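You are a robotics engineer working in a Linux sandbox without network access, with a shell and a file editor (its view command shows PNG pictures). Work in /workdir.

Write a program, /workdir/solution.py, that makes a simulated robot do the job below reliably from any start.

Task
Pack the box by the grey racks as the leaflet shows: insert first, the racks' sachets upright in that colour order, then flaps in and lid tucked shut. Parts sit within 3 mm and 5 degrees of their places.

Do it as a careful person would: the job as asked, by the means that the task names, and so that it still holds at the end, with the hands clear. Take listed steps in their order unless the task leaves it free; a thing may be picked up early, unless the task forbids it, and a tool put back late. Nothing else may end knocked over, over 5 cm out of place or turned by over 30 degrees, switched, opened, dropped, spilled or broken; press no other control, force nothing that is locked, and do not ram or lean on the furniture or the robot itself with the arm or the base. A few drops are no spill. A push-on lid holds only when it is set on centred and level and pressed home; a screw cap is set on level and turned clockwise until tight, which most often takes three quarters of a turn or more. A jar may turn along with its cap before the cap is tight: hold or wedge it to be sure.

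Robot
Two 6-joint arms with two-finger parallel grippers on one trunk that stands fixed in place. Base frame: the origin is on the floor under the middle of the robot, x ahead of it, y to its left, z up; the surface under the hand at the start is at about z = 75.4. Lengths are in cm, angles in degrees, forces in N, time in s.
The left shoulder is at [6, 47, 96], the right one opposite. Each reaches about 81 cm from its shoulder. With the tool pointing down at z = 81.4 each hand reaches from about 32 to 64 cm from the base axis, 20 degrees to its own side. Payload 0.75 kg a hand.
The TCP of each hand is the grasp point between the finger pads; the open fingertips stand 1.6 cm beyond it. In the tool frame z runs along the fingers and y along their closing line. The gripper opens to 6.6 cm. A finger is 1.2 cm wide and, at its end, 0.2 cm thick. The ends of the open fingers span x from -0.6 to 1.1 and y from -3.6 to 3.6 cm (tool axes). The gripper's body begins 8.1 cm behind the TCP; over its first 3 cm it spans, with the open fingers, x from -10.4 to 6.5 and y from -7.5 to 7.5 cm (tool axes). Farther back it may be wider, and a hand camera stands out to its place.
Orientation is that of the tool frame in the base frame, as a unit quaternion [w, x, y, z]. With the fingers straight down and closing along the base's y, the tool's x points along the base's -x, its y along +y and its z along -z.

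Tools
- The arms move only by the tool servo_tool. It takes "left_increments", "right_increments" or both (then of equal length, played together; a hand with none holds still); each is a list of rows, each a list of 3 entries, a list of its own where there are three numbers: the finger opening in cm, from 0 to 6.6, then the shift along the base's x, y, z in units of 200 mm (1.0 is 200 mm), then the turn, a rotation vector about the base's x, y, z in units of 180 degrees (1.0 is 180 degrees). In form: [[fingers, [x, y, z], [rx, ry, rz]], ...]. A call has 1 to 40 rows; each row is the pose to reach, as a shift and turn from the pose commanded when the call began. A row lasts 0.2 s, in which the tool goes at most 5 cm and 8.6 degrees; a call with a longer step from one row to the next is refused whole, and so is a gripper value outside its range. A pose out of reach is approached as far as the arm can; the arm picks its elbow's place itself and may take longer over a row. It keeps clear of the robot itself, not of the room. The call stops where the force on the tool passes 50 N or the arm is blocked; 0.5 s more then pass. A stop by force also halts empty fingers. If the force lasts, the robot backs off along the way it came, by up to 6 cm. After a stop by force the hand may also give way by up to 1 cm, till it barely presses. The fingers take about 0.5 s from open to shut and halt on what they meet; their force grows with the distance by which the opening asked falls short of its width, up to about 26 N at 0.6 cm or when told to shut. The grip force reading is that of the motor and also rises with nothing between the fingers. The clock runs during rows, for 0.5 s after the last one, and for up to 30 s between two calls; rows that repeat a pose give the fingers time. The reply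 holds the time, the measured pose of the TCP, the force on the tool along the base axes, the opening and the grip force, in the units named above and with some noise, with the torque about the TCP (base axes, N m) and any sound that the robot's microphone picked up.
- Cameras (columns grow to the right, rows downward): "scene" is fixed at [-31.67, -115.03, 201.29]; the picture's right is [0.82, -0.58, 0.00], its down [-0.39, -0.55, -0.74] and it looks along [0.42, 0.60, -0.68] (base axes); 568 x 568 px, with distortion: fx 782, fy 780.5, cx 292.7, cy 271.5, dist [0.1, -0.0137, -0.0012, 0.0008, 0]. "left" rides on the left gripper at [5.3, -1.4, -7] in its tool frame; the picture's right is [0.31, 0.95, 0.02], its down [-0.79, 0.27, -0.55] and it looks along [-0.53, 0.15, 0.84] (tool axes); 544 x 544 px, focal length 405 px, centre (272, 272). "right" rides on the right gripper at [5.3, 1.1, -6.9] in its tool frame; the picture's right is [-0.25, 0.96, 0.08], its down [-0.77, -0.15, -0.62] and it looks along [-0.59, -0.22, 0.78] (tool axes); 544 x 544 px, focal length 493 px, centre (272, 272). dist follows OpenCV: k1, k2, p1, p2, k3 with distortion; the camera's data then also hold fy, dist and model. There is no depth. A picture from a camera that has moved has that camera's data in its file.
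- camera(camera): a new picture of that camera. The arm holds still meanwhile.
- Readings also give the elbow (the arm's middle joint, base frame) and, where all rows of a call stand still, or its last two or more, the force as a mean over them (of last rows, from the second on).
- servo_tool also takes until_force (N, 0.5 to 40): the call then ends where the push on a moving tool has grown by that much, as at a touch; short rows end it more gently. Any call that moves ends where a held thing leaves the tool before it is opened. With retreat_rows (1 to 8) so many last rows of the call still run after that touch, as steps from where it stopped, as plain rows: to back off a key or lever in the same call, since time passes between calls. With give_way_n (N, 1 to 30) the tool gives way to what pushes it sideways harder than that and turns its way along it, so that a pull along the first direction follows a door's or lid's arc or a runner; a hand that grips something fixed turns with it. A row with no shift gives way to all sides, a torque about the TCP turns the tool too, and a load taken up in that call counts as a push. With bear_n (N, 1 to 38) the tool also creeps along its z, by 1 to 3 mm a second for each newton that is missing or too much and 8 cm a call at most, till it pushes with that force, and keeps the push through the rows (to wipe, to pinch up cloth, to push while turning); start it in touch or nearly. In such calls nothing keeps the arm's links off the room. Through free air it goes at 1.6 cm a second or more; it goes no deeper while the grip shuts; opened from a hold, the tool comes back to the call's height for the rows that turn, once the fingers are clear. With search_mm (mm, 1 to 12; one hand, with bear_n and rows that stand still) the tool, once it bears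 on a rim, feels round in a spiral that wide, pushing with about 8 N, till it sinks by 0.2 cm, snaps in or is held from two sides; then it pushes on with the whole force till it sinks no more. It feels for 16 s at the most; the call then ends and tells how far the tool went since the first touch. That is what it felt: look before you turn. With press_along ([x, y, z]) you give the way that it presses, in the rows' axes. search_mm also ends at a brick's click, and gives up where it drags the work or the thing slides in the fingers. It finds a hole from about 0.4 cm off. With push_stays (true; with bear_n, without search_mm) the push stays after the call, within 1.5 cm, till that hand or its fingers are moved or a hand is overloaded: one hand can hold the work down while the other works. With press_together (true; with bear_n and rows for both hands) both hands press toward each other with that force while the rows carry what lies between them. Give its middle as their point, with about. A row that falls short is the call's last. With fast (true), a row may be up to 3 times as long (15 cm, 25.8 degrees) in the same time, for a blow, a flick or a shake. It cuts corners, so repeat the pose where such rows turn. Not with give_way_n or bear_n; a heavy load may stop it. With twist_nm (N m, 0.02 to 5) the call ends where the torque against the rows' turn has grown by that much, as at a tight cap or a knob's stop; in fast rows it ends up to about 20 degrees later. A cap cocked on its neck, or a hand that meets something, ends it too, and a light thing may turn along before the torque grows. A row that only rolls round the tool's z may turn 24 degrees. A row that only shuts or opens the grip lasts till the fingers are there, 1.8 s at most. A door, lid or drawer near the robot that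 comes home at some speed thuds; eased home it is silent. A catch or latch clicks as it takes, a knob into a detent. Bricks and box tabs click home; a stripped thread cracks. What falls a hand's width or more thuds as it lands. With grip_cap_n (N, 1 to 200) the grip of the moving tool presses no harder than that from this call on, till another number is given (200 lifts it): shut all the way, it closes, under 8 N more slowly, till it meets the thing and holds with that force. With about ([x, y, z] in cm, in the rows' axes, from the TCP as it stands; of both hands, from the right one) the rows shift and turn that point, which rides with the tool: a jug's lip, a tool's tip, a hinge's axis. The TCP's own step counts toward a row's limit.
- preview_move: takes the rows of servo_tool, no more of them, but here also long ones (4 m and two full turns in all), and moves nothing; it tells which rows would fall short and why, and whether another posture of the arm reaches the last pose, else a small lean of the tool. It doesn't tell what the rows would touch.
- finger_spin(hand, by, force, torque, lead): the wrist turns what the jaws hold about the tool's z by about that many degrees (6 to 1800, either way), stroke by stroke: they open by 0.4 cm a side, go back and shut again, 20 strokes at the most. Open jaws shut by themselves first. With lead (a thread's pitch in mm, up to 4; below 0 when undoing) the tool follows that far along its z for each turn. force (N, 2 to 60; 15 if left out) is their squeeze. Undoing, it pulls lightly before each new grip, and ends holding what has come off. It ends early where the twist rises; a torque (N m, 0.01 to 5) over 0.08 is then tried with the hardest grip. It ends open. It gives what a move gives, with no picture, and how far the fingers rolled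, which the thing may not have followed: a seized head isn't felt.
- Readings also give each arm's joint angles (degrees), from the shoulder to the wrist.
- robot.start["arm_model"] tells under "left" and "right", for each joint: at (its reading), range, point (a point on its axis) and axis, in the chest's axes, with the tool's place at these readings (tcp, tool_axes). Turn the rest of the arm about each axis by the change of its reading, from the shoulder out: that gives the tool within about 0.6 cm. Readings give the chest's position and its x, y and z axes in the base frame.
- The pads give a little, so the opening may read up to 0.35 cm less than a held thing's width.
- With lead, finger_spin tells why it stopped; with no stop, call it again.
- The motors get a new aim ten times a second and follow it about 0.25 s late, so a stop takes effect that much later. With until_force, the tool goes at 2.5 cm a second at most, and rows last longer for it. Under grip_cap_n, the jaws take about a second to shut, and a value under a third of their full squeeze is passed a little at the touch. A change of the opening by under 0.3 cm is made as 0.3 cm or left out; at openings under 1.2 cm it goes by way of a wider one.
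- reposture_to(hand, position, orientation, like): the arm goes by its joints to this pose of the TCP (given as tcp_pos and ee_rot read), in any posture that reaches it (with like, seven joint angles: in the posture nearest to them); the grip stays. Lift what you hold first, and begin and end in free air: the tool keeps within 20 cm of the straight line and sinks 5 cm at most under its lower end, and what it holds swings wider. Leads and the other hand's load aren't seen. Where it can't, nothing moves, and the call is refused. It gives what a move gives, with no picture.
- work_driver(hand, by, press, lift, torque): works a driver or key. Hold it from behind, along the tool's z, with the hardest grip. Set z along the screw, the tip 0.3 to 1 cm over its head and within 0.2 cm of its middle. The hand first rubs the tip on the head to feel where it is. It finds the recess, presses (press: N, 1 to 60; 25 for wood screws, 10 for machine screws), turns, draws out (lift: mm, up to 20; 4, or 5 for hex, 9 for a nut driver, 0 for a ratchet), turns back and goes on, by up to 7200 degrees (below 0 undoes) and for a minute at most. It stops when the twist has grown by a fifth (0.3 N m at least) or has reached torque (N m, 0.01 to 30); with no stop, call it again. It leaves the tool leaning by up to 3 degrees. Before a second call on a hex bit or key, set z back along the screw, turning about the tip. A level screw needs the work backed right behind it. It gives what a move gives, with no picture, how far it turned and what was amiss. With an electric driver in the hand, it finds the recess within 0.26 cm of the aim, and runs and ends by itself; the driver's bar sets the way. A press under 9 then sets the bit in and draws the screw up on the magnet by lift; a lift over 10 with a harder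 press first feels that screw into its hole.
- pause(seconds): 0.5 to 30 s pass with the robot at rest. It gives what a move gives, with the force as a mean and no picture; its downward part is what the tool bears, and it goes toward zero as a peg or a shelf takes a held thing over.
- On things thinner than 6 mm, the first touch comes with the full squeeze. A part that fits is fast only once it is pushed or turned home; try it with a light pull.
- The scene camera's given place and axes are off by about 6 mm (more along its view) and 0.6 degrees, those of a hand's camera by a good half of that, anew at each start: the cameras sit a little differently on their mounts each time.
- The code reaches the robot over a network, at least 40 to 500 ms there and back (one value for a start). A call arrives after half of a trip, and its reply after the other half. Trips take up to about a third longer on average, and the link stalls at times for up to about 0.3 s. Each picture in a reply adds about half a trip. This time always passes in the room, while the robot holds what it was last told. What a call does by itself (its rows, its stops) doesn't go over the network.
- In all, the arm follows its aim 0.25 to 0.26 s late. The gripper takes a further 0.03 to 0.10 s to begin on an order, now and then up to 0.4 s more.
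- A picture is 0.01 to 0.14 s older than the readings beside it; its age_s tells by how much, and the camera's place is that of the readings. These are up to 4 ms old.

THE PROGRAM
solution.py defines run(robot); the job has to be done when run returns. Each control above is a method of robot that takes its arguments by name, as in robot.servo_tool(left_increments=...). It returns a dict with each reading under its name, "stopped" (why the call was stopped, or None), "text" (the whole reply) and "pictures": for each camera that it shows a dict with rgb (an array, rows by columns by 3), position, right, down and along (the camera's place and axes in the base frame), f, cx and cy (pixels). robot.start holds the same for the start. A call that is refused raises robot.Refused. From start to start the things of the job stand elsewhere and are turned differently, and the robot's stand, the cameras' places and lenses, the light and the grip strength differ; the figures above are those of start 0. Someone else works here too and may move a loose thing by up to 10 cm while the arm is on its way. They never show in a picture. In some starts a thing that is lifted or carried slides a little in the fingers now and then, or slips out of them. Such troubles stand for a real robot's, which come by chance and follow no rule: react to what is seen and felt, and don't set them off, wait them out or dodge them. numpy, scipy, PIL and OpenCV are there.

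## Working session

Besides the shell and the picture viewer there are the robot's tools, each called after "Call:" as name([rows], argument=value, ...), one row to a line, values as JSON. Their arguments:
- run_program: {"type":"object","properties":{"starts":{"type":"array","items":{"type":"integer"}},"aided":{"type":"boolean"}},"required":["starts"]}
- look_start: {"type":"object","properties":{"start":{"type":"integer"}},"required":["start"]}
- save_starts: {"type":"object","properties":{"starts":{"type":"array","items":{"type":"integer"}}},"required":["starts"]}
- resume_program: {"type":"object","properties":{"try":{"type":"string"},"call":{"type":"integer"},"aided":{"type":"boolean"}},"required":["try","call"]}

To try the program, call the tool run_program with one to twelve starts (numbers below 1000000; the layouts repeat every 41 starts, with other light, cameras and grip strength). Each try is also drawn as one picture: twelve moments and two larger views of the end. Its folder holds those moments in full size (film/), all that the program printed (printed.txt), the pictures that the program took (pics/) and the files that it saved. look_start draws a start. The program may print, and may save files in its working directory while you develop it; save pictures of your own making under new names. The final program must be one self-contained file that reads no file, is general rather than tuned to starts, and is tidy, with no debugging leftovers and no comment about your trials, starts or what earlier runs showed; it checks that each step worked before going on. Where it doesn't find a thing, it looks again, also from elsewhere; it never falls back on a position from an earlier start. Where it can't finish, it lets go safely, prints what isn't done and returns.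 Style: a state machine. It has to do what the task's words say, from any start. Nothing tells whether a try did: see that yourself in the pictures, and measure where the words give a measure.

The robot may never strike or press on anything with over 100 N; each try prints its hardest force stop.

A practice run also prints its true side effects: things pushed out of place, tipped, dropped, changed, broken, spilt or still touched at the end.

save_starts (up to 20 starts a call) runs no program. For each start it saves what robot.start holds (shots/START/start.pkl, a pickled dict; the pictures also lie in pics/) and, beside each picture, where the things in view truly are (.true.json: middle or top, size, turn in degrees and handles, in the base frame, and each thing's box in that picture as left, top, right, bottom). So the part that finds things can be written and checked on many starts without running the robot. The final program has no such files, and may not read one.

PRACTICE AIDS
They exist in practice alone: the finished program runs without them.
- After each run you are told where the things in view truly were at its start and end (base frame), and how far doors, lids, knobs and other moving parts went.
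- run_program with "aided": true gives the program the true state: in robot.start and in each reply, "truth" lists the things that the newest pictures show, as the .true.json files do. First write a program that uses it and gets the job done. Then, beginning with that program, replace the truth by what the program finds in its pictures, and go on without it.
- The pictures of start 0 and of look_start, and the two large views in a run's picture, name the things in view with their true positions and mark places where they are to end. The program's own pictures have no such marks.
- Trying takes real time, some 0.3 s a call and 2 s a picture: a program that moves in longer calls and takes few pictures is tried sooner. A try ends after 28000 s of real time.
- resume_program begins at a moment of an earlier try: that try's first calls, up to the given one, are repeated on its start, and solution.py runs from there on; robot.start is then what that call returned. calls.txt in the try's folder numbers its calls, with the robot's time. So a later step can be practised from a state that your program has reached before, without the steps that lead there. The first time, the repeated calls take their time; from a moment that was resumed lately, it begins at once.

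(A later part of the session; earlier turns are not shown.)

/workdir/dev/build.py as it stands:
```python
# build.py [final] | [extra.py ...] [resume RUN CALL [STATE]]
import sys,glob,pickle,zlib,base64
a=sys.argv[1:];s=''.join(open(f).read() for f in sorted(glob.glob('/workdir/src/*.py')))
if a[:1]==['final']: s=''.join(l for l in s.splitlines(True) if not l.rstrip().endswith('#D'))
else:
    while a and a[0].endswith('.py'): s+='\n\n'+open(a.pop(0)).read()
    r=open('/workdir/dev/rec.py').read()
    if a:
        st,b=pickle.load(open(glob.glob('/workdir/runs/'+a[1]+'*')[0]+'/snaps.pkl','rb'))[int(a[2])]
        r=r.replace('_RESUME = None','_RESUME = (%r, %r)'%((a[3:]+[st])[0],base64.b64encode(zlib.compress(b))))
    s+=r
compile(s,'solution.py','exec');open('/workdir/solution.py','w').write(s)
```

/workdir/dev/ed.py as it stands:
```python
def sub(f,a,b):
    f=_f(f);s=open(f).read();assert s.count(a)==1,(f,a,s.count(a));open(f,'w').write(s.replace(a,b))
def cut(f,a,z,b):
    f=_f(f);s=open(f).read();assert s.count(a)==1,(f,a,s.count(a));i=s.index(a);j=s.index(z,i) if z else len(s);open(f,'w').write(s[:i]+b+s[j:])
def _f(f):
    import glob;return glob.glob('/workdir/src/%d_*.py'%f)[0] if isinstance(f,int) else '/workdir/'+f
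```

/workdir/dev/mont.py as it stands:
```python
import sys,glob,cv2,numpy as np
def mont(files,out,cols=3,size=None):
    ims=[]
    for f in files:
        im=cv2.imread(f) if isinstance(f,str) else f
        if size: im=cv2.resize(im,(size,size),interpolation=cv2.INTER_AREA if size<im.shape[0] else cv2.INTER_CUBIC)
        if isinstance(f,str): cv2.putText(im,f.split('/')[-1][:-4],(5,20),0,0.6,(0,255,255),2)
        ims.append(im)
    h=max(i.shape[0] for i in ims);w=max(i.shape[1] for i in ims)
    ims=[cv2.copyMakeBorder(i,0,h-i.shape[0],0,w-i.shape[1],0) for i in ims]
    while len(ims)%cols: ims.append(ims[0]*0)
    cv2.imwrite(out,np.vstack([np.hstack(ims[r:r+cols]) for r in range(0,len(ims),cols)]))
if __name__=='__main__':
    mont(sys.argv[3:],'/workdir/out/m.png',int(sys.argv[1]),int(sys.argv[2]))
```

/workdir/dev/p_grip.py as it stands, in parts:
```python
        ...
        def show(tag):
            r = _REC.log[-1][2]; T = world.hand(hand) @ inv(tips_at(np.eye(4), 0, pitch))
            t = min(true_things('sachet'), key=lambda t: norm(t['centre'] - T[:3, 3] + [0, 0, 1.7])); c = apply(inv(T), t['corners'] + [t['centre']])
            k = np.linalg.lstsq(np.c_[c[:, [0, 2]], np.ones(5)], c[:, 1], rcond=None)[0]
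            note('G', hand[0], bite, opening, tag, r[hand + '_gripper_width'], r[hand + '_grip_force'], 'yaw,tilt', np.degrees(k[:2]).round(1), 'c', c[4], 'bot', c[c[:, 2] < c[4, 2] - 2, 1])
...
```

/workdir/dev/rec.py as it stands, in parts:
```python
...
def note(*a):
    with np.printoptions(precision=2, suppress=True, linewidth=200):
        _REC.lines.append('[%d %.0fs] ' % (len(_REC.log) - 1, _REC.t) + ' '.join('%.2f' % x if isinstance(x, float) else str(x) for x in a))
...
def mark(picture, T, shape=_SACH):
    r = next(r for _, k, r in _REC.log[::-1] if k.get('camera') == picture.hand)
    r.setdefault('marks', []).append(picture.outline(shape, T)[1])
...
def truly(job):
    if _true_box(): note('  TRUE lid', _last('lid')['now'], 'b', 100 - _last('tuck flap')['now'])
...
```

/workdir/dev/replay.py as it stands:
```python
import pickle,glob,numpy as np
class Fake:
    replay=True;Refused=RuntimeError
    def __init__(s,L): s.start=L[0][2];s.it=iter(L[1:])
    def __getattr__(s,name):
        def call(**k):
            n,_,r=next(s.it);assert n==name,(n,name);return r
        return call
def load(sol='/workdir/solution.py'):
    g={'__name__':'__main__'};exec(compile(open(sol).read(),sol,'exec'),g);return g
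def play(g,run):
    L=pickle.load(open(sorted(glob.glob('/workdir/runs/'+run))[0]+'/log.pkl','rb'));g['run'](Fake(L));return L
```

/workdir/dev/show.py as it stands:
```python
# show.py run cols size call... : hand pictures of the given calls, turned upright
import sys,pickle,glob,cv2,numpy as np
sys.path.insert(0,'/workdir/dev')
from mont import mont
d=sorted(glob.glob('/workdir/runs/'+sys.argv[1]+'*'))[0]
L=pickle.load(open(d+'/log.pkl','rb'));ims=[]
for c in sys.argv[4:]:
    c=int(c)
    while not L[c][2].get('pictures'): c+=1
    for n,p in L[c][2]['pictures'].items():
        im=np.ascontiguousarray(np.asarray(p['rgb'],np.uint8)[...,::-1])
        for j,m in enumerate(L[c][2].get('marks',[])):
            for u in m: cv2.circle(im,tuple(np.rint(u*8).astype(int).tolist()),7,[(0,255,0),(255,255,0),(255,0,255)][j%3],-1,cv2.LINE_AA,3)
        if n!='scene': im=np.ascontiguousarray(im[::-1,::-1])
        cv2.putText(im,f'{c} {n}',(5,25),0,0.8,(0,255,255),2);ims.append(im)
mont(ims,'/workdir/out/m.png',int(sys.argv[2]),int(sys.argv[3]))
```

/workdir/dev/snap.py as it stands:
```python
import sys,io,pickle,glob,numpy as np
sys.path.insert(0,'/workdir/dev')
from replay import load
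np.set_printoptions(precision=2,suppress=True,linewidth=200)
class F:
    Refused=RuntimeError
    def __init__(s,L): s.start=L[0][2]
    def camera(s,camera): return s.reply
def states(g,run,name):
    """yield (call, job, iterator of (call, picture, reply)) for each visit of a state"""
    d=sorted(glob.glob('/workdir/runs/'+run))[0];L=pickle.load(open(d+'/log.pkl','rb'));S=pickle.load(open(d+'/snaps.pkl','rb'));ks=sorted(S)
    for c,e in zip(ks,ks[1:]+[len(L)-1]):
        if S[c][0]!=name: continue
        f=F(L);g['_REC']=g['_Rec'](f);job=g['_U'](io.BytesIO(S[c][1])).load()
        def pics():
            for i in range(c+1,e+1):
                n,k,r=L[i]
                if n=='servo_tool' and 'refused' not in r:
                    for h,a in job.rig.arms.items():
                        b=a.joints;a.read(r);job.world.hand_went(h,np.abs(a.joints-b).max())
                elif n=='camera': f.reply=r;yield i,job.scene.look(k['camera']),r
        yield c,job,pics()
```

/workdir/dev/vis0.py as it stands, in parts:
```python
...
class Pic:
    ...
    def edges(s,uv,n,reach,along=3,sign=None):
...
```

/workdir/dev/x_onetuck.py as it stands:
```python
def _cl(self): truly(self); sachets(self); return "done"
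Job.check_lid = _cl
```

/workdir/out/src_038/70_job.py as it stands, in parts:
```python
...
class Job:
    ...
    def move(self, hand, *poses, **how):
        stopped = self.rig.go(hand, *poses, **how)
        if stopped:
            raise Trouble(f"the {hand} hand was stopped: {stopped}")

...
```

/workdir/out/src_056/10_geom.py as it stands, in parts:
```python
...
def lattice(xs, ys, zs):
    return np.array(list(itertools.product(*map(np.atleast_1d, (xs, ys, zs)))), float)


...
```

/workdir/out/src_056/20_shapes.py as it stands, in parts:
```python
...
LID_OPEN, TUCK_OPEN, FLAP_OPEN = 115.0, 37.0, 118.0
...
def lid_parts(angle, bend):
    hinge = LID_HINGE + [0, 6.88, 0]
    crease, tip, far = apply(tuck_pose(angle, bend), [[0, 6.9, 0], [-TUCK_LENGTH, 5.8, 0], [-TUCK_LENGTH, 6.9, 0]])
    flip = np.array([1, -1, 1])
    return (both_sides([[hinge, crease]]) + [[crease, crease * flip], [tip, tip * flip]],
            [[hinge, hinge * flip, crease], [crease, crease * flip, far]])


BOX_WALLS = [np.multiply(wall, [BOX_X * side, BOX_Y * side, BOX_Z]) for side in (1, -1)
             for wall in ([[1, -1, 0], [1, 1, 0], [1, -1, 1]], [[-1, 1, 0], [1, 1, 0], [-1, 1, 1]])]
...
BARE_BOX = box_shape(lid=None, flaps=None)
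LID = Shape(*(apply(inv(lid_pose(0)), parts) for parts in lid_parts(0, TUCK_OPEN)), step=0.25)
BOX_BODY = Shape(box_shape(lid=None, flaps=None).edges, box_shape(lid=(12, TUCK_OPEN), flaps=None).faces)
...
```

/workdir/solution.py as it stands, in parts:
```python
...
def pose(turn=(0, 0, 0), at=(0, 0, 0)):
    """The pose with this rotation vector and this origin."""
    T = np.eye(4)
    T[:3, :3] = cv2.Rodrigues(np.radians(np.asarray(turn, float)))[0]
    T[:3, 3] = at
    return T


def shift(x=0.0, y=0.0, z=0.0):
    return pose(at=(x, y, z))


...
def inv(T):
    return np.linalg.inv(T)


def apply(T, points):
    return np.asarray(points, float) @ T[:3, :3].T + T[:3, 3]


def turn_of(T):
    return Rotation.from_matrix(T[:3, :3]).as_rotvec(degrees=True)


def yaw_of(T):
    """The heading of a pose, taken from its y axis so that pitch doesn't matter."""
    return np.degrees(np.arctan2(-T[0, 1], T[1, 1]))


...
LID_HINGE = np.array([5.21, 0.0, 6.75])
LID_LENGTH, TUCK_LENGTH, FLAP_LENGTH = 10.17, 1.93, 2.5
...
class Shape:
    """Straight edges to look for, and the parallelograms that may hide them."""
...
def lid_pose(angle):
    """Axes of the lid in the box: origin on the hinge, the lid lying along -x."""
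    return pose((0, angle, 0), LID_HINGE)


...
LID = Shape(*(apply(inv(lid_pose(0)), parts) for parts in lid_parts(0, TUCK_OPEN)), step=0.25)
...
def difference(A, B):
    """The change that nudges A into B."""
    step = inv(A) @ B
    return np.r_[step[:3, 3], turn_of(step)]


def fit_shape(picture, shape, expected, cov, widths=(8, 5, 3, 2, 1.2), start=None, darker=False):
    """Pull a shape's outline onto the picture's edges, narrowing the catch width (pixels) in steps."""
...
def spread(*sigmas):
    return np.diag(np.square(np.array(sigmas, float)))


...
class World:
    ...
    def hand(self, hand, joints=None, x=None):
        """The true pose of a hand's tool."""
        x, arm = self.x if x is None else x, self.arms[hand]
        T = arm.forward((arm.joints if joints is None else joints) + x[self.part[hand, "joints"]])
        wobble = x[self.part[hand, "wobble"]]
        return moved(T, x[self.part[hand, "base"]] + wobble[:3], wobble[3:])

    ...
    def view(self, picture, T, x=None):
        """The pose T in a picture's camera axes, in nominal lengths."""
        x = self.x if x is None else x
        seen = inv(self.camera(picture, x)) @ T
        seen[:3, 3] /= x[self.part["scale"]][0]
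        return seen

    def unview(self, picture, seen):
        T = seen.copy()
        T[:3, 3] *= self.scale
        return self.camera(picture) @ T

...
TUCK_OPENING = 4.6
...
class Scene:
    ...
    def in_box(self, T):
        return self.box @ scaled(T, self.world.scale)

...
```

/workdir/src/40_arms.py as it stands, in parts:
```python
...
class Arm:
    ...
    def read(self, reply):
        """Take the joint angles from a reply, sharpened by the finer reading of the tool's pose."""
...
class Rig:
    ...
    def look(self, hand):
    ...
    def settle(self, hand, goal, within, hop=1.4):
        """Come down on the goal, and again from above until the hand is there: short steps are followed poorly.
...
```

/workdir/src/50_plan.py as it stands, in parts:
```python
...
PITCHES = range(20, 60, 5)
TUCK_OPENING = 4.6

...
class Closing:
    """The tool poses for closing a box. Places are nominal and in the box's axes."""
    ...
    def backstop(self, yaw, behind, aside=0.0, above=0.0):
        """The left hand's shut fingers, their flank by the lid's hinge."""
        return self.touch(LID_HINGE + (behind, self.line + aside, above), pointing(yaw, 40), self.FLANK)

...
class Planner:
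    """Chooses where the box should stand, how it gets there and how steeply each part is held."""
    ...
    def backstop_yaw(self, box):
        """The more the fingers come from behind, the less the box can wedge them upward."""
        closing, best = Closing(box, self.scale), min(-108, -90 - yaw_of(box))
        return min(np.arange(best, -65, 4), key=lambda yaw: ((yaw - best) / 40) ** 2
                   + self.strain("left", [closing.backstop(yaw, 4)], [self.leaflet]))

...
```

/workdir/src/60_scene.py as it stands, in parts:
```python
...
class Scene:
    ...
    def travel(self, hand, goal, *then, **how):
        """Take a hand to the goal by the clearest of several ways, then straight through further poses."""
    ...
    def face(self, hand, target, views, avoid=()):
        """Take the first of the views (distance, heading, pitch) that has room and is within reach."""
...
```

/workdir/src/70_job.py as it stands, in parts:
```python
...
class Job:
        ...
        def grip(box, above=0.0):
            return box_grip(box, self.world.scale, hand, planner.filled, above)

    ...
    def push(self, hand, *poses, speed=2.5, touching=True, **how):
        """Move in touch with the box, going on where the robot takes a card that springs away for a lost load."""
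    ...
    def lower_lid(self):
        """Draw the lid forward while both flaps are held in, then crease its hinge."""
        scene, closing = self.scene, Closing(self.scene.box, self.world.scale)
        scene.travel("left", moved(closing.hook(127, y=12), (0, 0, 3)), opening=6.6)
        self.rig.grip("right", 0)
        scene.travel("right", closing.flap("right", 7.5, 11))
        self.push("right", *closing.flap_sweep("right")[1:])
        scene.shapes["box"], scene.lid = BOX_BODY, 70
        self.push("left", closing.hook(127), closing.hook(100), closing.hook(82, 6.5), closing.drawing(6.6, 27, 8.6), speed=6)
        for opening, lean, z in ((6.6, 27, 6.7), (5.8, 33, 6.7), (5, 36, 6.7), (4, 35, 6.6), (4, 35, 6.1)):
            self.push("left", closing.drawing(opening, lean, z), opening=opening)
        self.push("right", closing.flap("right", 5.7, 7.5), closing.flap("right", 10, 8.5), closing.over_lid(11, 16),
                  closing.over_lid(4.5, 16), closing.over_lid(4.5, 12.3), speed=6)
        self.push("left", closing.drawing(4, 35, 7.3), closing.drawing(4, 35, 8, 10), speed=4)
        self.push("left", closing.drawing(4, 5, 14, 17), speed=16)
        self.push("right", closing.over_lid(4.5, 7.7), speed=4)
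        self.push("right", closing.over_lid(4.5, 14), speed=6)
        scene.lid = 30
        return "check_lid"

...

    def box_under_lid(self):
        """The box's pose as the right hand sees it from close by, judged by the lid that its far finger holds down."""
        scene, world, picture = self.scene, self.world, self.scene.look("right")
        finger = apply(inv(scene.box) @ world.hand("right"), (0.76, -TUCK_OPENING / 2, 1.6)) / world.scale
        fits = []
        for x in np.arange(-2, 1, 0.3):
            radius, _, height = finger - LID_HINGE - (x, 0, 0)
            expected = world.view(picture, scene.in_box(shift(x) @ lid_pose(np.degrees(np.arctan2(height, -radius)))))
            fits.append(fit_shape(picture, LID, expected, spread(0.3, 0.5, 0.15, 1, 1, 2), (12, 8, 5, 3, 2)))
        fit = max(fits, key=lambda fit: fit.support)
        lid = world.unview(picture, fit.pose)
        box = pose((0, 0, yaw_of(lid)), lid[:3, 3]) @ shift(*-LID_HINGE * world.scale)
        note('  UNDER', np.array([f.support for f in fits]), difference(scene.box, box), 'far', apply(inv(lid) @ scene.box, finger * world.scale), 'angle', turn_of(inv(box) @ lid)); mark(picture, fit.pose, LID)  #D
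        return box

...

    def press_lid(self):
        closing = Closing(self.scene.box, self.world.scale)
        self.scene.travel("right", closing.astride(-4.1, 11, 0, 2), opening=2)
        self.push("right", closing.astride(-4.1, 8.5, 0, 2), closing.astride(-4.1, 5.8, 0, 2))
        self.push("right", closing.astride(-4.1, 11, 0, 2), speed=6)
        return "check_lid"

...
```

Call:
resume_program(try="056_start135", call=418, aided=true)

```text
start 135: the program ran to its end; ended at 783 s after 26 calls; force stops 0; side effects: none; picture: runs/057_start135/film.png
truly, at the start (base frame, cm): variety box middle [50.3, 9.6, 78.5], turned -97.0 degrees; slotted insert middle [55.7, 30.1, 76.6], turned -70.0 degrees; orange sachet middle [40.5, 30.6, 78.9]; orange sachet middle [44.3, -12.6, 78.9]; lemon sachet middle [43.6, -3.3, 78.9]; lemon sachet middle [39.9, 27.7, 78.9]; apple sachet middle [41.6, 36.5, 78.9]; apple sachet middle [45.8, -0.7, 78.9]; berry sachet middle [45.2, -6.7, 78.9]; berry sachet middle [44.4, -9.6, 78.9]; grape sachet middle [42.2, 39.4, 78.9]; grape sachet middle [41.0, 33.6, 78.9]; variety box left dust flap middle [51.4, 16.8, 82.7], turned to 118.0 degrees (shut 0.0, open 150.0); sachet rack middle [41.0, 33.6, 76.7], turned -101.0 degrees; variety box tuck flap middle [59.2, 8.5, 91.6], turned to 62.0 degrees (shut 10.0, open 80.0); variety box lid middle [57.4, 8.8, 86.3], turned to 115.0 degrees (shut 0.0, open 115.0)
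truly, at the end (base frame, cm): variety box middle [40.0, 10.6, 78.4], turned -73.0 degrees; slotted insert middle [40.0, 10.4, 76.8], turned -73.0 degrees; variety box tuck flap middle [35.4, 9.2, 81.4], turned to 7.2 degrees (shut 10.0, open 80.0); variety box lid middle [40.0, 10.6, 82.0], turned to 3.3 degrees (shut 0.0, open 115.0); sachet rack middle [41.0, 33.6, 76.7], turned -101.0 degrees; sachet rack middle [45.2, -6.7, 76.7], turned -99.0 degrees; marker pen middle [66.3, 18.9, 76.2], turned -8.0 degrees; marker cap middle [66.9, 24.0, 76.1], turned -8.0 degrees; packing slip middle [76.3, 14.8, 75.3], turned 95.0 degrees; leaflet middle [59.5, -18.8, 89.0], turned -89.0 degrees; packing slip middle [78.3, 31.8, 75.3], turned 84.0 degrees; rear open box right dust flap middle [78.9, -7.6, 83.0], turned to 112.0 degrees (shut 0.0, open 150.0)
truly, parts that move: variety box left dust flap turns from 0 (shut) to 150 (open) degrees: 118 at the start, -0 to 118 on the way, 1.9 at the end; variety box tuck flap turns from 10 (shut) to 80 (open) degrees: 62 at the start, -7.2 to 66.6 on the way, 7.2 at the end; variety box lid turns from 0 (shut) to 115 (open) degrees: 115 at the start, 3.3 to 115.9 on the way, 3.3 at the end; variety box right dust flap turns from 0 (shut) to 150 (open) degrees: 118 at the start, -0 to 150 on the way, 1.9 at the end; rear open box right dust flap turns from 0 (shut) to 150 (open) degrees: 112 at the start, 112 to 112 on the way, 112 at the end
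```

```bash
cd /workdir && cat > dev/tk.sh <<'E'
for r in runs/$1*; do echo $r; awk '/== tuck_lid/{p=1} /== press_lid/{p=0} p' $r/notes.txt | grep "TELL r\|UNDER\|TRUE lid\|TROUBLE\|SACHETS\|TUCK" | sed 's/ flaps.*//; s/  */ /g; s/UNDER \[[^]]*\]/UNDER/; s/ [0-9]*s\]//; s/TELL r //;s/\.00 / /g;s/ w .* lean//' | cut -c1-${2:-130}; done
E
sh dev/tk.sh 057; C=$(grep camera runs/057_start135/calls.txt | awk '{print $1}' | tail -7 | tr -d ':' | tr '\n' ' '); echo $C; python3 - <<'E'
import pickle
L=pickle.load(open('/workdir/runs/057_start135/log.pkl','rb'))
c=[str(i) for i,l in enumerate(L) if l[0]=='camera'];print(c)
import os;os.system('cd /workdir; python3 dev/show.py 057 3 544 '+' '.join([c[0],c[1],c[3],c[5],c[2],c[6]]))
E
```

```text
runs/057_start135
[7 [-7.07 -2.9 9.13] lid 16.60 b 39.10 6 [40.7, 11.5, 78.4] -70 0 
[8 UNDER [-0.52 0.47 -0.08 0. 0. -0.92] far [-8.31 -2.74 0.19] angle [ 0.69 16.5 0.1 ]
[9 [-6.19 -2.45 8.41] lid 12.90 b 39.10 6 [40.6, 11.5, 78.4] -70 0 
[10 [-4.95 -2.19 8.03] lid 16.10 b 75.20 12 [40.8, 11.8, 78.4] -72 0 
[12 [-3.93 -2.25 7.97] lid 17.50 b 105.50 12 [40.6, 11.6, 78.4] -70 0 thud
[15 [-3.87 -2.28 8.2 ] lid 18.30 b 107 8 [40.6, 11.6, 78.4] -70 0 
[16 [-3.96 -2.25 7.82] lid 13.60 b 107.20 7 [40.6, 11.6, 78.4] -70 0 
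[19 [-4.01 -2.2 7.56] lid 11.30 b 105.90 7 [40.7, 11.6, 78.5] -70 1 
[20 [-3.99 -2.26 7.51] lid 10.70 b 105.80 7 [40.7, 11.7, 78.5] -70 1 
[21 [-4.19 -2.34 7.15] lid 6.60 b 98.90 7 [40.7, 11.7, 78.4] -70 0 
[24 [-4.41 -2.28 7.21] lid 3.40 b 92.80 3 [40.7, 11.6, 78.4] -70 0 
[25 [-5.95 -2.71 12.02] lid 3.30 b 92.80 5 [40.0, 10.6, 78.4] -73 0 
[26 TRUE lid 3.30 b 92.80
[26 SACHETS 0(0.24 0.22 8) 1(0.02 0.06 nan) 2(-0.01 0.15 7) 3(-0.14 -0.05 nan) 4(0.31 -0.10 -8) 5(-0.29 -0.15 nan) 6(0.08 -0.08 -7
426 431 432 435 436 440 441
['8', '13', '14', '17', '18', '22', '23']
```

View /workdir/out/m.png

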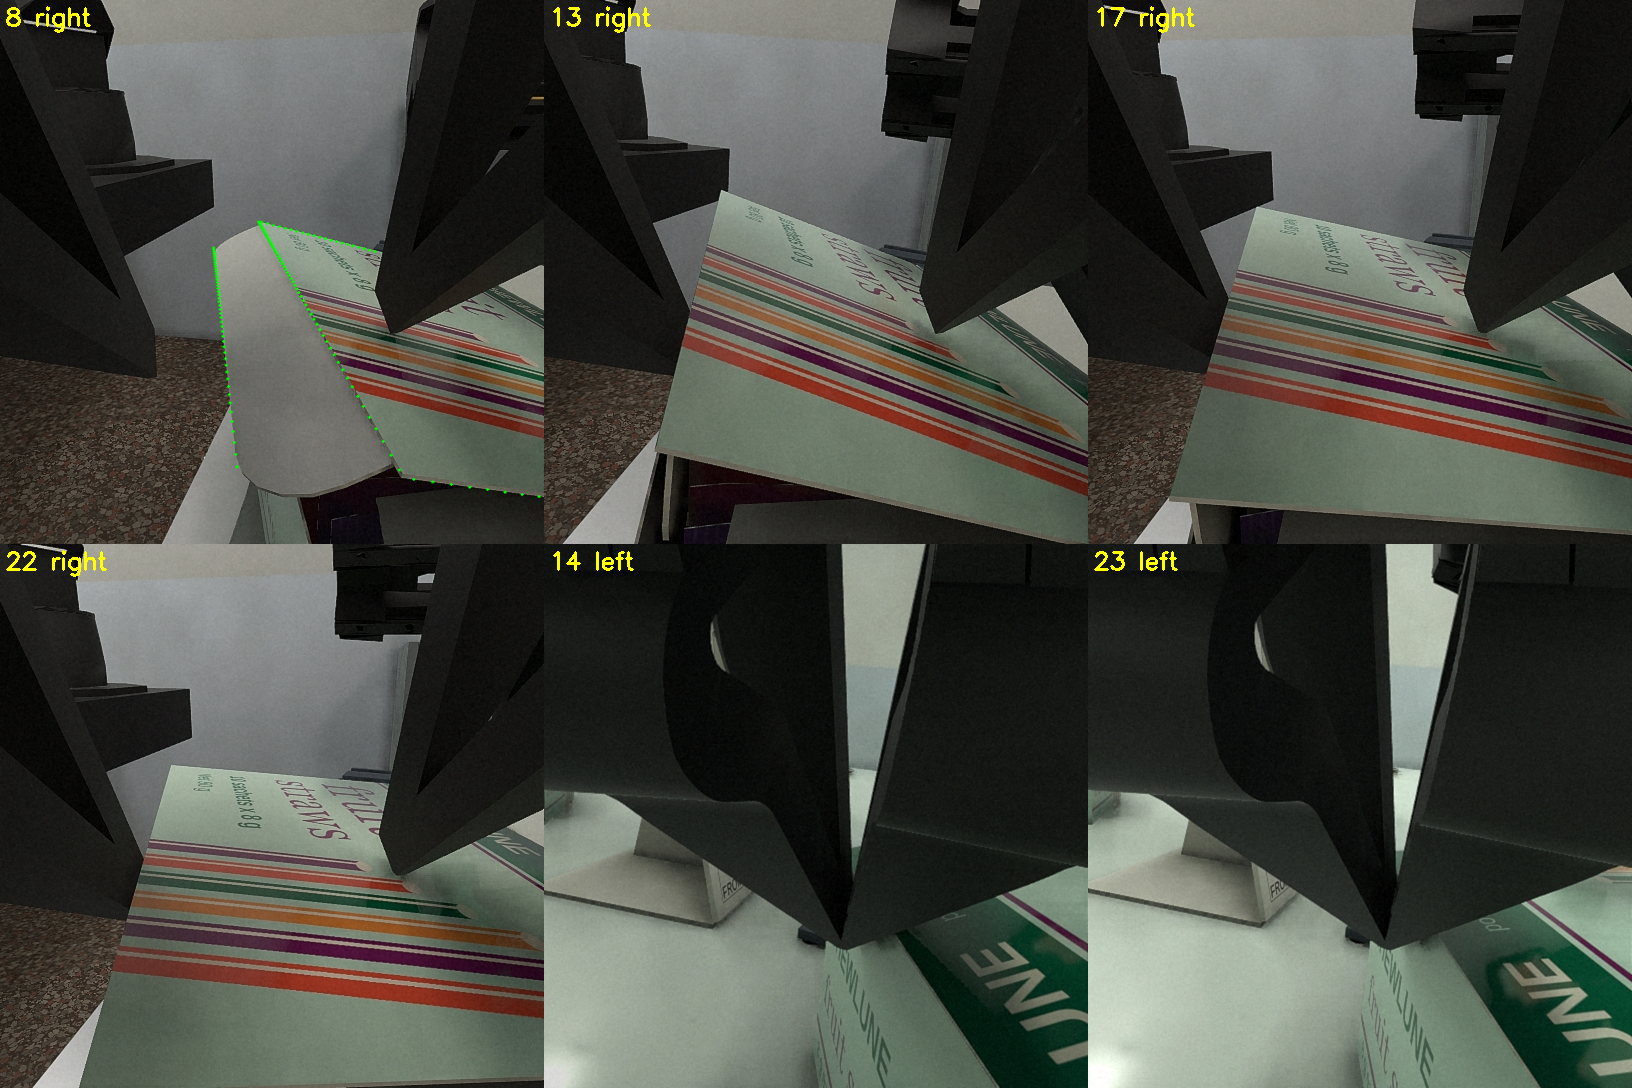

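```bash
cd /workdir && cp solution.py runs/057_start135/ && grep SACHETS runs/056_start135/notes.txt | cut -c1-220 | sed -n '1p;3,4p;$p'; grep SACHETS runs/057_start135/notes.txt; cat > dev/an38.py <<'E'
from snap import *
g=load();globals().update({k:v for k,v in g.items() if not k.startswith('__')})
TOP=Shape(LID.edges[:3],step=.25)
for c,job,pics in states(g,sys.argv[1],'tuck_lid'):
    sc,w=job.scene,job.world
    for i,p,r in pics:
        if p.hand!='right': continue
        finger=apply(inv(sc.box)@w.hand('right'),(0.76,-TUCK_OPENING/2,1.6))/w.scale;fits=[]
        for x in np.arange(-2,1,.3):
            radius,_,h=finger-LID_HINGE-(x,0,0)
            e=w.view(p,sc.in_box(shift(x)@lid_pose(np.degrees(np.arctan2(h,-radius)))))
            fits.append(fit_shape(p,TOP,e,spread(.3,.5,.15,1,1,2),(12,8,5,3,2)))
        f=max(fits,key=lambda f:f.support);lid=w.unview(p,f.pose);wd=job.rig.arms['right'].width
        near,far=apply(inv(lid)@w.hand('right'),[(.76,wd/2,1.6),(.76,-wd/2,1.6)])/w.scale
        box=pose((0,0,yaw_of(lid)),lid[:3,3])@shift(*-LID_HINGE*w.scale)
        t={x['name']:x.get('now') for x in r['truth']}
        print(i,np.array([f.support for f in fits]),'near',near,'far',far,'b',round(np.degrees(np.arctan2(-near[2],-LID_LENGTH-near[0])),1),difference(sc.box,box),turn_of(inv(box)@lid),'inbox',apply(inv(box)@w.hand('right'),(.76,wd/2,1.6))/w.scale,'true',t.get('variety box lid'),100-t.get('variety box tuck flap',0),w.scale)
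E
cd dev; python3 an38.py 057_start135
```

```text
[387 651s]   SACHETS 0(0.09 0.02 5) 1(-0.08 -0.07 nan) 2(-0.17 0.02 nan) 3(-0.14 -0.14 nan) 4(0.26 -0.12 -7) 5(-0.25 -0.30 nan) 6(-0.12 -0.18 -5) 7(0.01 -0.06 nan) 8(0.04 0.10 7) 9(-0.40 0.11 7) ins [-0.13 -0.06  1.61]
[418 742s]   SACHETS 0(0.18 0.14 5) 1(-0.10 0.09 nan) 2(-0.12 0.15 5) 3(-0.12 -0.01 nan) 4(0.33 -0.13 -7) 5(-0.27 -0.17 nan) 6(-0.06 -0.08 -5) 7(-0.05 0.07 nan) 8(0.06 0.19 6) 9(-0.31 0.17 9) ins [-0.07 -0.19  1.61]
[454 814s]   SACHETS 0(0.15 0.21 8) 1(0.01 0.12 nan) 2(-0.06 0.21 6) 3(-0.05 -0.04 nan) 4(0.35 -0.11 -8) 5(-0.20 -0.17 nan) 6(0.04 -0.08 -7) 7(-0.31 0.11 nan) 8(0.15 0.23 8) 9(-0.27 0.23 9) ins [-0.03 -0.09  1.61]
[537 982s]   SACHETS 0(0.14 0.16 8) 1(0.05 0.06 nan) 2(-0.08 0.18 9) 3(0.02 0.02 nan) 4(0.34 -0.10 -8) 5(-0.17 -0.18 nan) 6(-0.08 -0.02 nan) 7(-0.30 0.13 9) 8(0.10 0.30 11) 9(-0.15 0.35 nan) ins [-0.03 -0.1   1.61]
[26 783s]   SACHETS 0(0.24 0.22 8) 1(0.02 0.06 nan) 2(-0.01 0.15 7) 3(-0.14 -0.05 nan) 4(0.31 -0.10 -8) 5(-0.29 -0.15 nan) 6(0.08 -0.08 -7) 7(0.08 0.11 nan) 8(0.14 0.17 9) 9(-0.21 0.26 nan) ins [-0.06 -0.19  1.61]
8 [0.69 0.91 0.92 0.93 0.92 0.93 0.85 0.83 0.73 0.78] near [-12.79  -2.69  -1.77] far [-8.51 -2.62  0.04] b 34.0 [-0.61  0.22  0.05  0.    0.   -1.11] [ 0.14 16.53  0.02] inbox [-7.55 -2.7   8.69] true 16.1 39.1 0.9665669239595585
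13 [0.81 0.74 0.71 0.91 0.91 0.92 0.77 0.71 0.71 0.83] near [-9.47 -1.82 -2.23] far [-5.41 -1.81  0.09] b 107.5 [-0.6   0.17  0.06  0.    0.   -0.71] [-0.14 17.68 -0.02] inbox [-4.49 -1.82  7.51] true 17.6 105.8 0.9665669239595585
17 [0.75 0.77 0.77 0.91 0.92 0.92 0.8  0.66 0.59 0.81] near [-9.65 -1.92 -1.7 ] far [-5.28 -1.93 -0.03] b 107.1 [-0.55  0.26  0.08  0.    0.   -0.86] [-0.02 13.43 -0.  ] inbox [-4.57 -1.92  7.34] true 13.5 106.9 0.9665669239595585
22 [0.8  0.84 0.84 0.83 0.88 0.92 0.92 0.76 0.57 0.62] near [-9.95 -1.88 -1.17] far [-5.26 -1.82 -0.07] b 100.5 [-0.41  0.2   0.09  0.    0.   -0.77] [0.18 6.2  0.01] inbox [-4.81 -1.88  6.66] true 6.5 98.5 0.9665669239595585
```

```bash
cd /workdir && cat > /tmp/e.py <<'E'
exec(open('/workdir/dev/ed.py').read())
cut(70,'    def box_under_lid','    def press_lid','''    def finger_ends(self, box):
        """Where the right hand's near and far fingers end, in the nominal lengths and the axes of this box."""
        ends = lattice(0.76, self.rig.arms["right"].width * np.array([0.5, -0.5]), 1.6)
        return apply(inv(box) @ self.world.hand("right"), ends) / self.world.scale

    def sight_held_lid(self):
        """The box's pose and the lid's angle as the right hand sees them from close by, the lid against its fingers."""
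        scene, world, picture = self.scene, self.world, self.scene.look("right")
        (near, far), fits = self.finger_ends(scene.box), []
        for x in np.arange(-2, 1.6, 0.25):
            radius, _, height = far - LID_HINGE - (x, 0, 0)
            lid = shift(x) @ lid_pose(np.degrees(np.arctan2(height, -radius)))
            beyond, _, below = -apply(inv(lid), near) - (LID_LENGTH, 0, 0)
            shape = lid_shape(np.clip(np.degrees(np.arctan2(below, beyond)), TUCK_OPEN, 110))
            expected = world.view(picture, scene.in_box(lid))
            fits.append(fit_shape(picture, shape, expected, spread(0.3, 0.5, 0.15, 1, 1, 2), (12, 8, 5, 3, 2)))
        fit = max(fits, key=lambda fit: fit.support - 0.1 * abs(fit.change[0]))
        lid = world.unview(picture, fit.pose)
        box = pose((0, 0, yaw_of(lid)), lid[:3, 3]) @ shift(*-LID_HINGE * world.scale)
        note('  UNDER', np.array([f.support for f in fits]), float(fit.support), difference(scene.box, box)[[0, 2, 5]], 'near', self.finger_ends(box)[0], 'angle', float(turn_of(inv(box) @ lid)[1]), 'W', self.rig.arms["right"].width); mark(picture, fit.pose, lid_shape(100)); truly(self)  #D
        return box, turn_of(inv(box) @ lid)[1]

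    def tuck_lid(self):
        """With a backstop behind the box, bend the tuck flap by its edge, then lead it in by its face."""
        scene, world, closing = self.scene, self.world, Closing(self.scene.box, self.world.scale)
        yaw = Planner(scene).backstop_yaw(scene.box)
        scene.travel("right", closing.astride(-6.5, 15, 6, aside=4), opening=TUCK_OPENING)
        self.rig.grip("left", 0)
        scene.travel("left", closing.backstop(yaw, 2, 6, 5))
        self.rig.move("left", closing.backstop(yaw, 1.8, 0, 1.5), speed=8)
        self.rig.settle("left", closing.backstop(yaw, 1.6), (0.6, 0.4, 0.25))
        self.push("left", closing.backstop(yaw, -0.7))
        self.push("right", closing.astride(-8.3, 11, 6), closing.astride(-8.3, 8.5, 6), speed=5)
        (box, _), stop = self.sight_held_lid(), world.hand("left")
        astride = Closing(box, world.scale).astride
        self.rig.settle("right", astride(-6.8, 8.1, 6), (0.4, 0.25, 0.2))
        self.push("right", astride(-6.2, 8.1, 6), astride(-5.6, 7.9, 11), astride(-5, 7.8, 12), touching=False)
        self.push("left", stop)
        astride = Closing(self.lead_in(box), world.scale).astride
        opening = self.rig.arms["right"].opening
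        self.push("right", astride(-5.4, 6.9, 3, opening))
        self.push("right", *[astride(x, z, 6, opening) for x, z in ((-6.5, 7.5), (-8.3, 8), (-8.3, 13))], speed=4)
        self.push("left", closing.backstop(yaw, 1.5), closing.backstop(yaw, 2, 10, 5), speed=6)
        return "check_lid"

    def lead_in(self, box):
        """Steer the bent flap between wall and sachets; the grip makes the fine steps. Gives the box's last pose."""
        arm, x, z = self.rig.arms["right"], -np.inf, 0
        for _ in range(14):
            astride, miss = Closing(box, self.world.scale).astride, x - TUCK_AIM
            opening = arm.opening + np.copysign(max(2 * abs(miss), 0.31), miss)
            if abs(opening - TUCK_OPENING) > 0.85:
                self.push("right", *[astride(-4.55, 7.8, 12)] * (miss < -0.3), astride(TUCK_AIM + 0.1, 7.5, 7.5),
                          touching=False, opening=TUCK_OPENING)
            elif abs(miss) > 0.085:
                self.rig.grip("right", opening)
            else:
                self.push("right", astride(TUCK_AIM - 0.03, 7.1 if z > 7.35 else 6.7, 7, arm.width), touching=False)
            box, angle = self.sight_held_lid()
            x, _, z = self.finger_ends(box)[0]
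            if angle < 8.4:
                break
        return box

''')
sub(50,'TUCK_OPENING = 4.6','TUCK_OPENING, TUCK_AIM = 4.6, -4.79')
cut(20,'LID = Shape','BOX_BODY','')
sub(20,'BOX_WALLS = [','''def lid_shape(bend):
    """The lid in its own axes."""
    return Shape(*(apply(inv(lid_pose(0)), parts) for parts in lid_parts(0, bend)), step=0.25)


BOX_WALLS = [''')
E
python3 /tmp/e.py; sed -i 's/\* (miss < -0.3)/* bool(miss < -0.3)/' src/70_job.py; python3 dev/build.py dev/x_onetuck.py resume 056_start135 418; python3 dev/lint.py | head
```

```text
[] 2071
```

Call:
resume_program(try="056_start135", call=418, aided=true)

```text
start 135: the program ran to its end; ended at 792 s after 34 calls; force stops 0; side effects: none; picture: runs/058_start135/film.png
truly, at the start (base frame, cm): variety box middle [50.3, 9.6, 78.5], turned -97.0 degrees; slotted insert middle [55.7, 30.1, 76.6], turned -70.0 degrees; orange sachet middle [40.5, 30.6, 78.9]; orange sachet middle [44.3, -12.6, 78.9]; lemon sachet middle [43.6, -3.3, 78.9]; lemon sachet middle [39.9, 27.7, 78.9]; apple sachet middle [41.6, 36.5, 78.9]; apple sachet middle [45.8, -0.7, 78.9]; berry sachet middle [45.2, -6.7, 78.9]; berry sachet middle [44.4, -9.6, 78.9]; grape sachet middle [42.2, 39.4, 78.9]; grape sachet middle [41.0, 33.6, 78.9]; variety box left dust flap middle [51.4, 16.8, 82.7], turned to 118.0 degrees (shut 0.0, open 150.0); sachet rack middle [41.0, 33.6, 76.7], turned -101.0 degrees; variety box tuck flap middle [59.2, 8.5, 91.6], turned to 62.0 degrees (shut 10.0, open 80.0); variety box lid middle [57.4, 8.8, 86.3], turned to 115.0 degrees (shut 0.0, open 115.0)
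truly, at the end (base frame, cm): variety box middle [39.2, 9.9, 78.4], turned -74.0 degrees; variety box tuck flap middle [34.6, 8.6, 80.8], turned to 10.1 degrees (shut 10.0, open 80.0); variety box lid middle [39.3, 9.9, 81.8], turned to 0.0 degrees (shut 0.0, open 115.0); sachet rack middle [41.0, 33.6, 76.7], turned -101.0 degrees; sachet rack middle [45.2, -6.7, 76.7], turned -99.0 degrees; marker pen middle [66.3, 18.9, 76.2], turned -8.0 degrees; marker cap middle [66.9, 24.0, 76.1], turned -8.0 degrees; packing slip middle [76.3, 14.8, 75.3], turned 95.0 degrees; leaflet middle [59.5, -18.8, 89.0], turned -89.0 degrees; packing slip middle [78.3, 31.8, 75.3], turned 84.0 degrees; rear open box right dust flap middle [78.9, -7.6, 83.0], turned to 112.0 degrees (shut 0.0, open 150.0)
truly, parts that move: variety box left dust flap turns from 0 (shut) to 150 (open) degrees: 118 at the start, 0.9 to 118 on the way, 0.9 at the end; variety box tuck flap turns from 10 (shut) to 80 (open) degrees: 62 at the start, -2.9 to 62 on the way, 10.1 at the end; variety box lid turns from 0 (shut) to 115 (open) degrees: 115 at the start, -0 to 115 on the way, 0 at the end; variety box right dust flap turns from 0 (shut) to 150 (open) degrees: 11.2 at the start, 0.9 to 11.3 on the way, 0.9 at the end; rear open box right dust flap turns from 0 (shut) to 150 (open) degrees: 112 at the start, 112 to 112 on the way, 112 at the end
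```

```bash
cd /workdir && sh dev/tk.sh 058 230
```

```text
runs/058_start135
[7 [-7.04 -2.92 8.97] lid 15.60 b 39.10 6 [40.6, 11.5, 78.4] -70 0 
[8 UNDER 0.93 [-0.55 -0.01 -0.91] near [-7.7 -2.87 8.59] angle 14.97 W 4.49
[8 TRUE lid 15.50 b 39.10
[10 [-4.71 -2.21 8.29] lid 18.70 b 77.10 12 [40.7, 11.7, 78.4] -72 0 
[12 [-4.09 -2.16 8.1 ] lid 17 b 102 8 [40.7, 11.5, 78.4] -70 0 thud
[13 UNDER 0.91 [-0.51 0.06 -1.04] near [-4.68 -1.94 7.64] angle 16.76 W 4.56
[13 TRUE lid 16.70 b 102.00
[15 UNDER 0.91 [-0.49 0.07 -0.9 ] near [-5.03 -1.94 7.29] angle 13.53 W 5.00
[15 TRUE lid 13.90 b 92.60
[17 UNDER 0.91 [-0.5 0.06 -0.94] near [-4.67 -1.96 7.39] angle 12.89 W 4.45
[17 TRUE lid 12.90 b 102.90
[19 UNDER 0.91 [-0.49 0.05 -1.3 ] near [-5.03 -1.91 7.4 ] angle 12.79 W 4.83
[19 TRUE lid 12.70 b 90.50
[21 UNDER 0.91 [-0.45 0.07 -1.71] near [-4.7 -1.91 7.39] angle 12.77 W 4.28
[21 TRUE lid 12.90 b 102.70
[23 UNDER 0.92 [-0.45 0.05 -1.95] near [-5.07 -1.92 7.37] angle 12.19 W 4.62
[23 TRUE lid 12.10 b 88.10
[25 UNDER 0.91 [-0.43 0.05 -2.25] near [-4.81 -1.92 7.39] angle 11.63 W 4.11
[25 TRUE lid 11.60 b 98.10
[26 [-4.35 -2.25 7.74] lid 11.30 b 94.20 7 [40.8, 11.6, 78.4] -71 0 thud
[27 UNDER 0.92 [-0.43 0.04 -1.72] near [-4.9 -1.96 7.3 ] angle 11.35 W 4.62
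[27 TRUE lid 11.30 b 94.20
[29 UNDER 0.92 [-0.47 0.07 -1.08] near [-4.72 -1.95 7.32] angle 11.58 W 4.39
[29 TRUE lid 11.60 b 102.00
[30 [-4.17 -2.32 7.35] lid 7.90 b 98.50 7 [40.7, 11.4, 78.4] -70 0 
[31 UNDER 0.92 [-0.52 0.05 -0.29] near [-4.8 -2.06 6.89] angle 7.72 W 4.42
[31 TRUE lid 7.90 b 98.30
[32 [-4.36 -2.38 6.86] lid -0 b 90.20 3 [40.7, 11.4, 78.4] -70 0 thud, thud
[33 [-5.53 -2.92 10.28] lid 0 b 89.90 4 [39.2, 9.9, 78.4] -74 0 thud
[34 TRUE lid 0 b 89.90
```

```bash
cd /workdir && python3 - <<'E'
import pickle,numpy as np
np.set_printoptions(precision=2,suppress=True,linewidth=200)
L=pickle.load(open('/workdir/runs/058_start135/log.pkl','rb'))
cmd=None
for i,(n,k,r) in enumerate(L):
    if i==7: cmd=np.array(r['right_tcp_pos'])
    if n=='servo_tool' and i>7:
        if 'right_increments' in k: cmd=cmd+20*np.array(k['right_increments'][-1][1])
        print(i,len(k.get('right_increments',[])),r['right_tcp_pos'],'cmd-pos',cmd-r['right_tcp_pos'],'F',r['right_wrist_force'],r['left_wrist_force'],r['stopped'])
E
```

```text
9 2 [37.33, 7.31, 85.23] cmd-pos [0.2  0.21 0.51] F [-14.3, -19.0, 1.7] [17.0, -7.8, -4.8] None
10 8 [38.46, 8.27, 85.32] cmd-pos [ 0.81 -0.07  0.41] F [-10.4, -10.7, 3.1] [15.4, -7.5, -6.1] None
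11 0 [38.48, 8.27, 85.32] cmd-pos [ 0.79 -0.07  0.41] F [-7.9, -9.4, 3.6] [16.1, -8.4, -6.1] None
12 5 [39.25, 8.24, 85.05] cmd-pos [ 0.71 -0.2   0.1 ] F [-18.3, -19.4, 3.0] [16.8, -6.9, -6.0] None
14 3 [39.19, 8.17, 84.72] cmd-pos [ 0.77 -0.13  0.43] F [-19.0, -19.9, 2.8] [15.8, -7.2, -6.8] None
16 3 [39.26, 8.18, 84.78] cmd-pos [ 0.7  -0.14  0.37] F [-2.1, -0.9, 3.6] [16.0, -7.4, -5.9] None
18 3 [39.09, 8.19, 84.79] cmd-pos [ 0.87 -0.15  0.36] F [-0.7, -0.9, 0.5] [15.6, -6.4, -6.4] None
20 3 [39.14, 8.28, 84.78] cmd-pos [ 0.82 -0.24  0.37] F [8.6, 10.0, 1.4] [14.2, -7.3, -6.1] None
22 3 [38.95, 8.26, 84.75] cmd-pos [ 1.01 -0.22  0.4 ] F [-14.5, -15.7, 0.7] [15.7, -5.7, -6.4] None
24 3 [38.94, 8.3, 84.74] cmd-pos [ 1.02 -0.26  0.41] F [-0.8, -1.6, 1.0] [15.3, -7.7, -5.7] None
26 3 [39.17, 8.21, 84.66] cmd-pos [ 1.12 -0.11  2.81] F [14.8, 21.6, -4.5] [15.7, -6.0, -6.4] None
28 3 [39.22, 8.17, 84.68] cmd-pos [ 1.07 -0.07  2.79] F [12.8, 19.0, -4.3] [16.3, -8.6, -5.4] None
30 4 [39.2, 7.95, 84.28] cmd-pos [ 0.78 -0.53 -0.28] F [3.1, 8.5, 6.9] [15.1, -8.3, -6.2] None
32 4 [39.19, 7.87, 83.69] cmd-pos [ 0.12 -0.95 -2.3 ] F [-12.2, -10.8, 13.7] [14.1, -7.6, -4.5] None
33 15 [36.43, 5.83, 87.02] cmd-pos [0.33 0.39 3.08] F [-1.4, -3.6, -8.6] [14.7, -8.0, -6.8] None
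34 0 [36.42, 5.84, 87.03] cmd-pos [0.34 0.38 3.07] F [-2.4, -1.9, -7.6] [14.5, -5.8, -5.0] None
```

```bash
cd /workdir && cat > /tmp/e.py <<'E'
exec(open('/workdir/dev/ed.py').read())
sub(50,'4.6, -4.79','4.6, -4.77')
sub(70,'''            opening = arm.opening + np.copysign(max(2 * abs(miss), 0.31), miss)
            if abs(opening - TUCK_OPENING) > 0.85:
''','''            opening = arm.opening + np.copysign(max(1.4 * abs(miss), 0.31), miss)
            if abs(opening - TUCK_OPENING) > 0.7:
''')
sub(70,'astride(TUCK_AIM + 0.1, 7.5, 7.5)','astride(TUCK_AIM + 0.07, 7.4, 7.5)')
sub(70,'abs(miss) > 0.085','abs(miss) > 0.115')
sub(70,'TUCK_AIM - 0.03','TUCK_AIM - 0.05')
sub(70,'((-6.5, 7.5), (-8.3, 8), (-8.3, 13))','((-5.6, 9.5), (-8.3, 10.5), (-8.3, 15))')
E
python3 /tmp/e.py; python3 dev/build.py; cp solution.py out/sol_059.py
```

```text
(no output)
```

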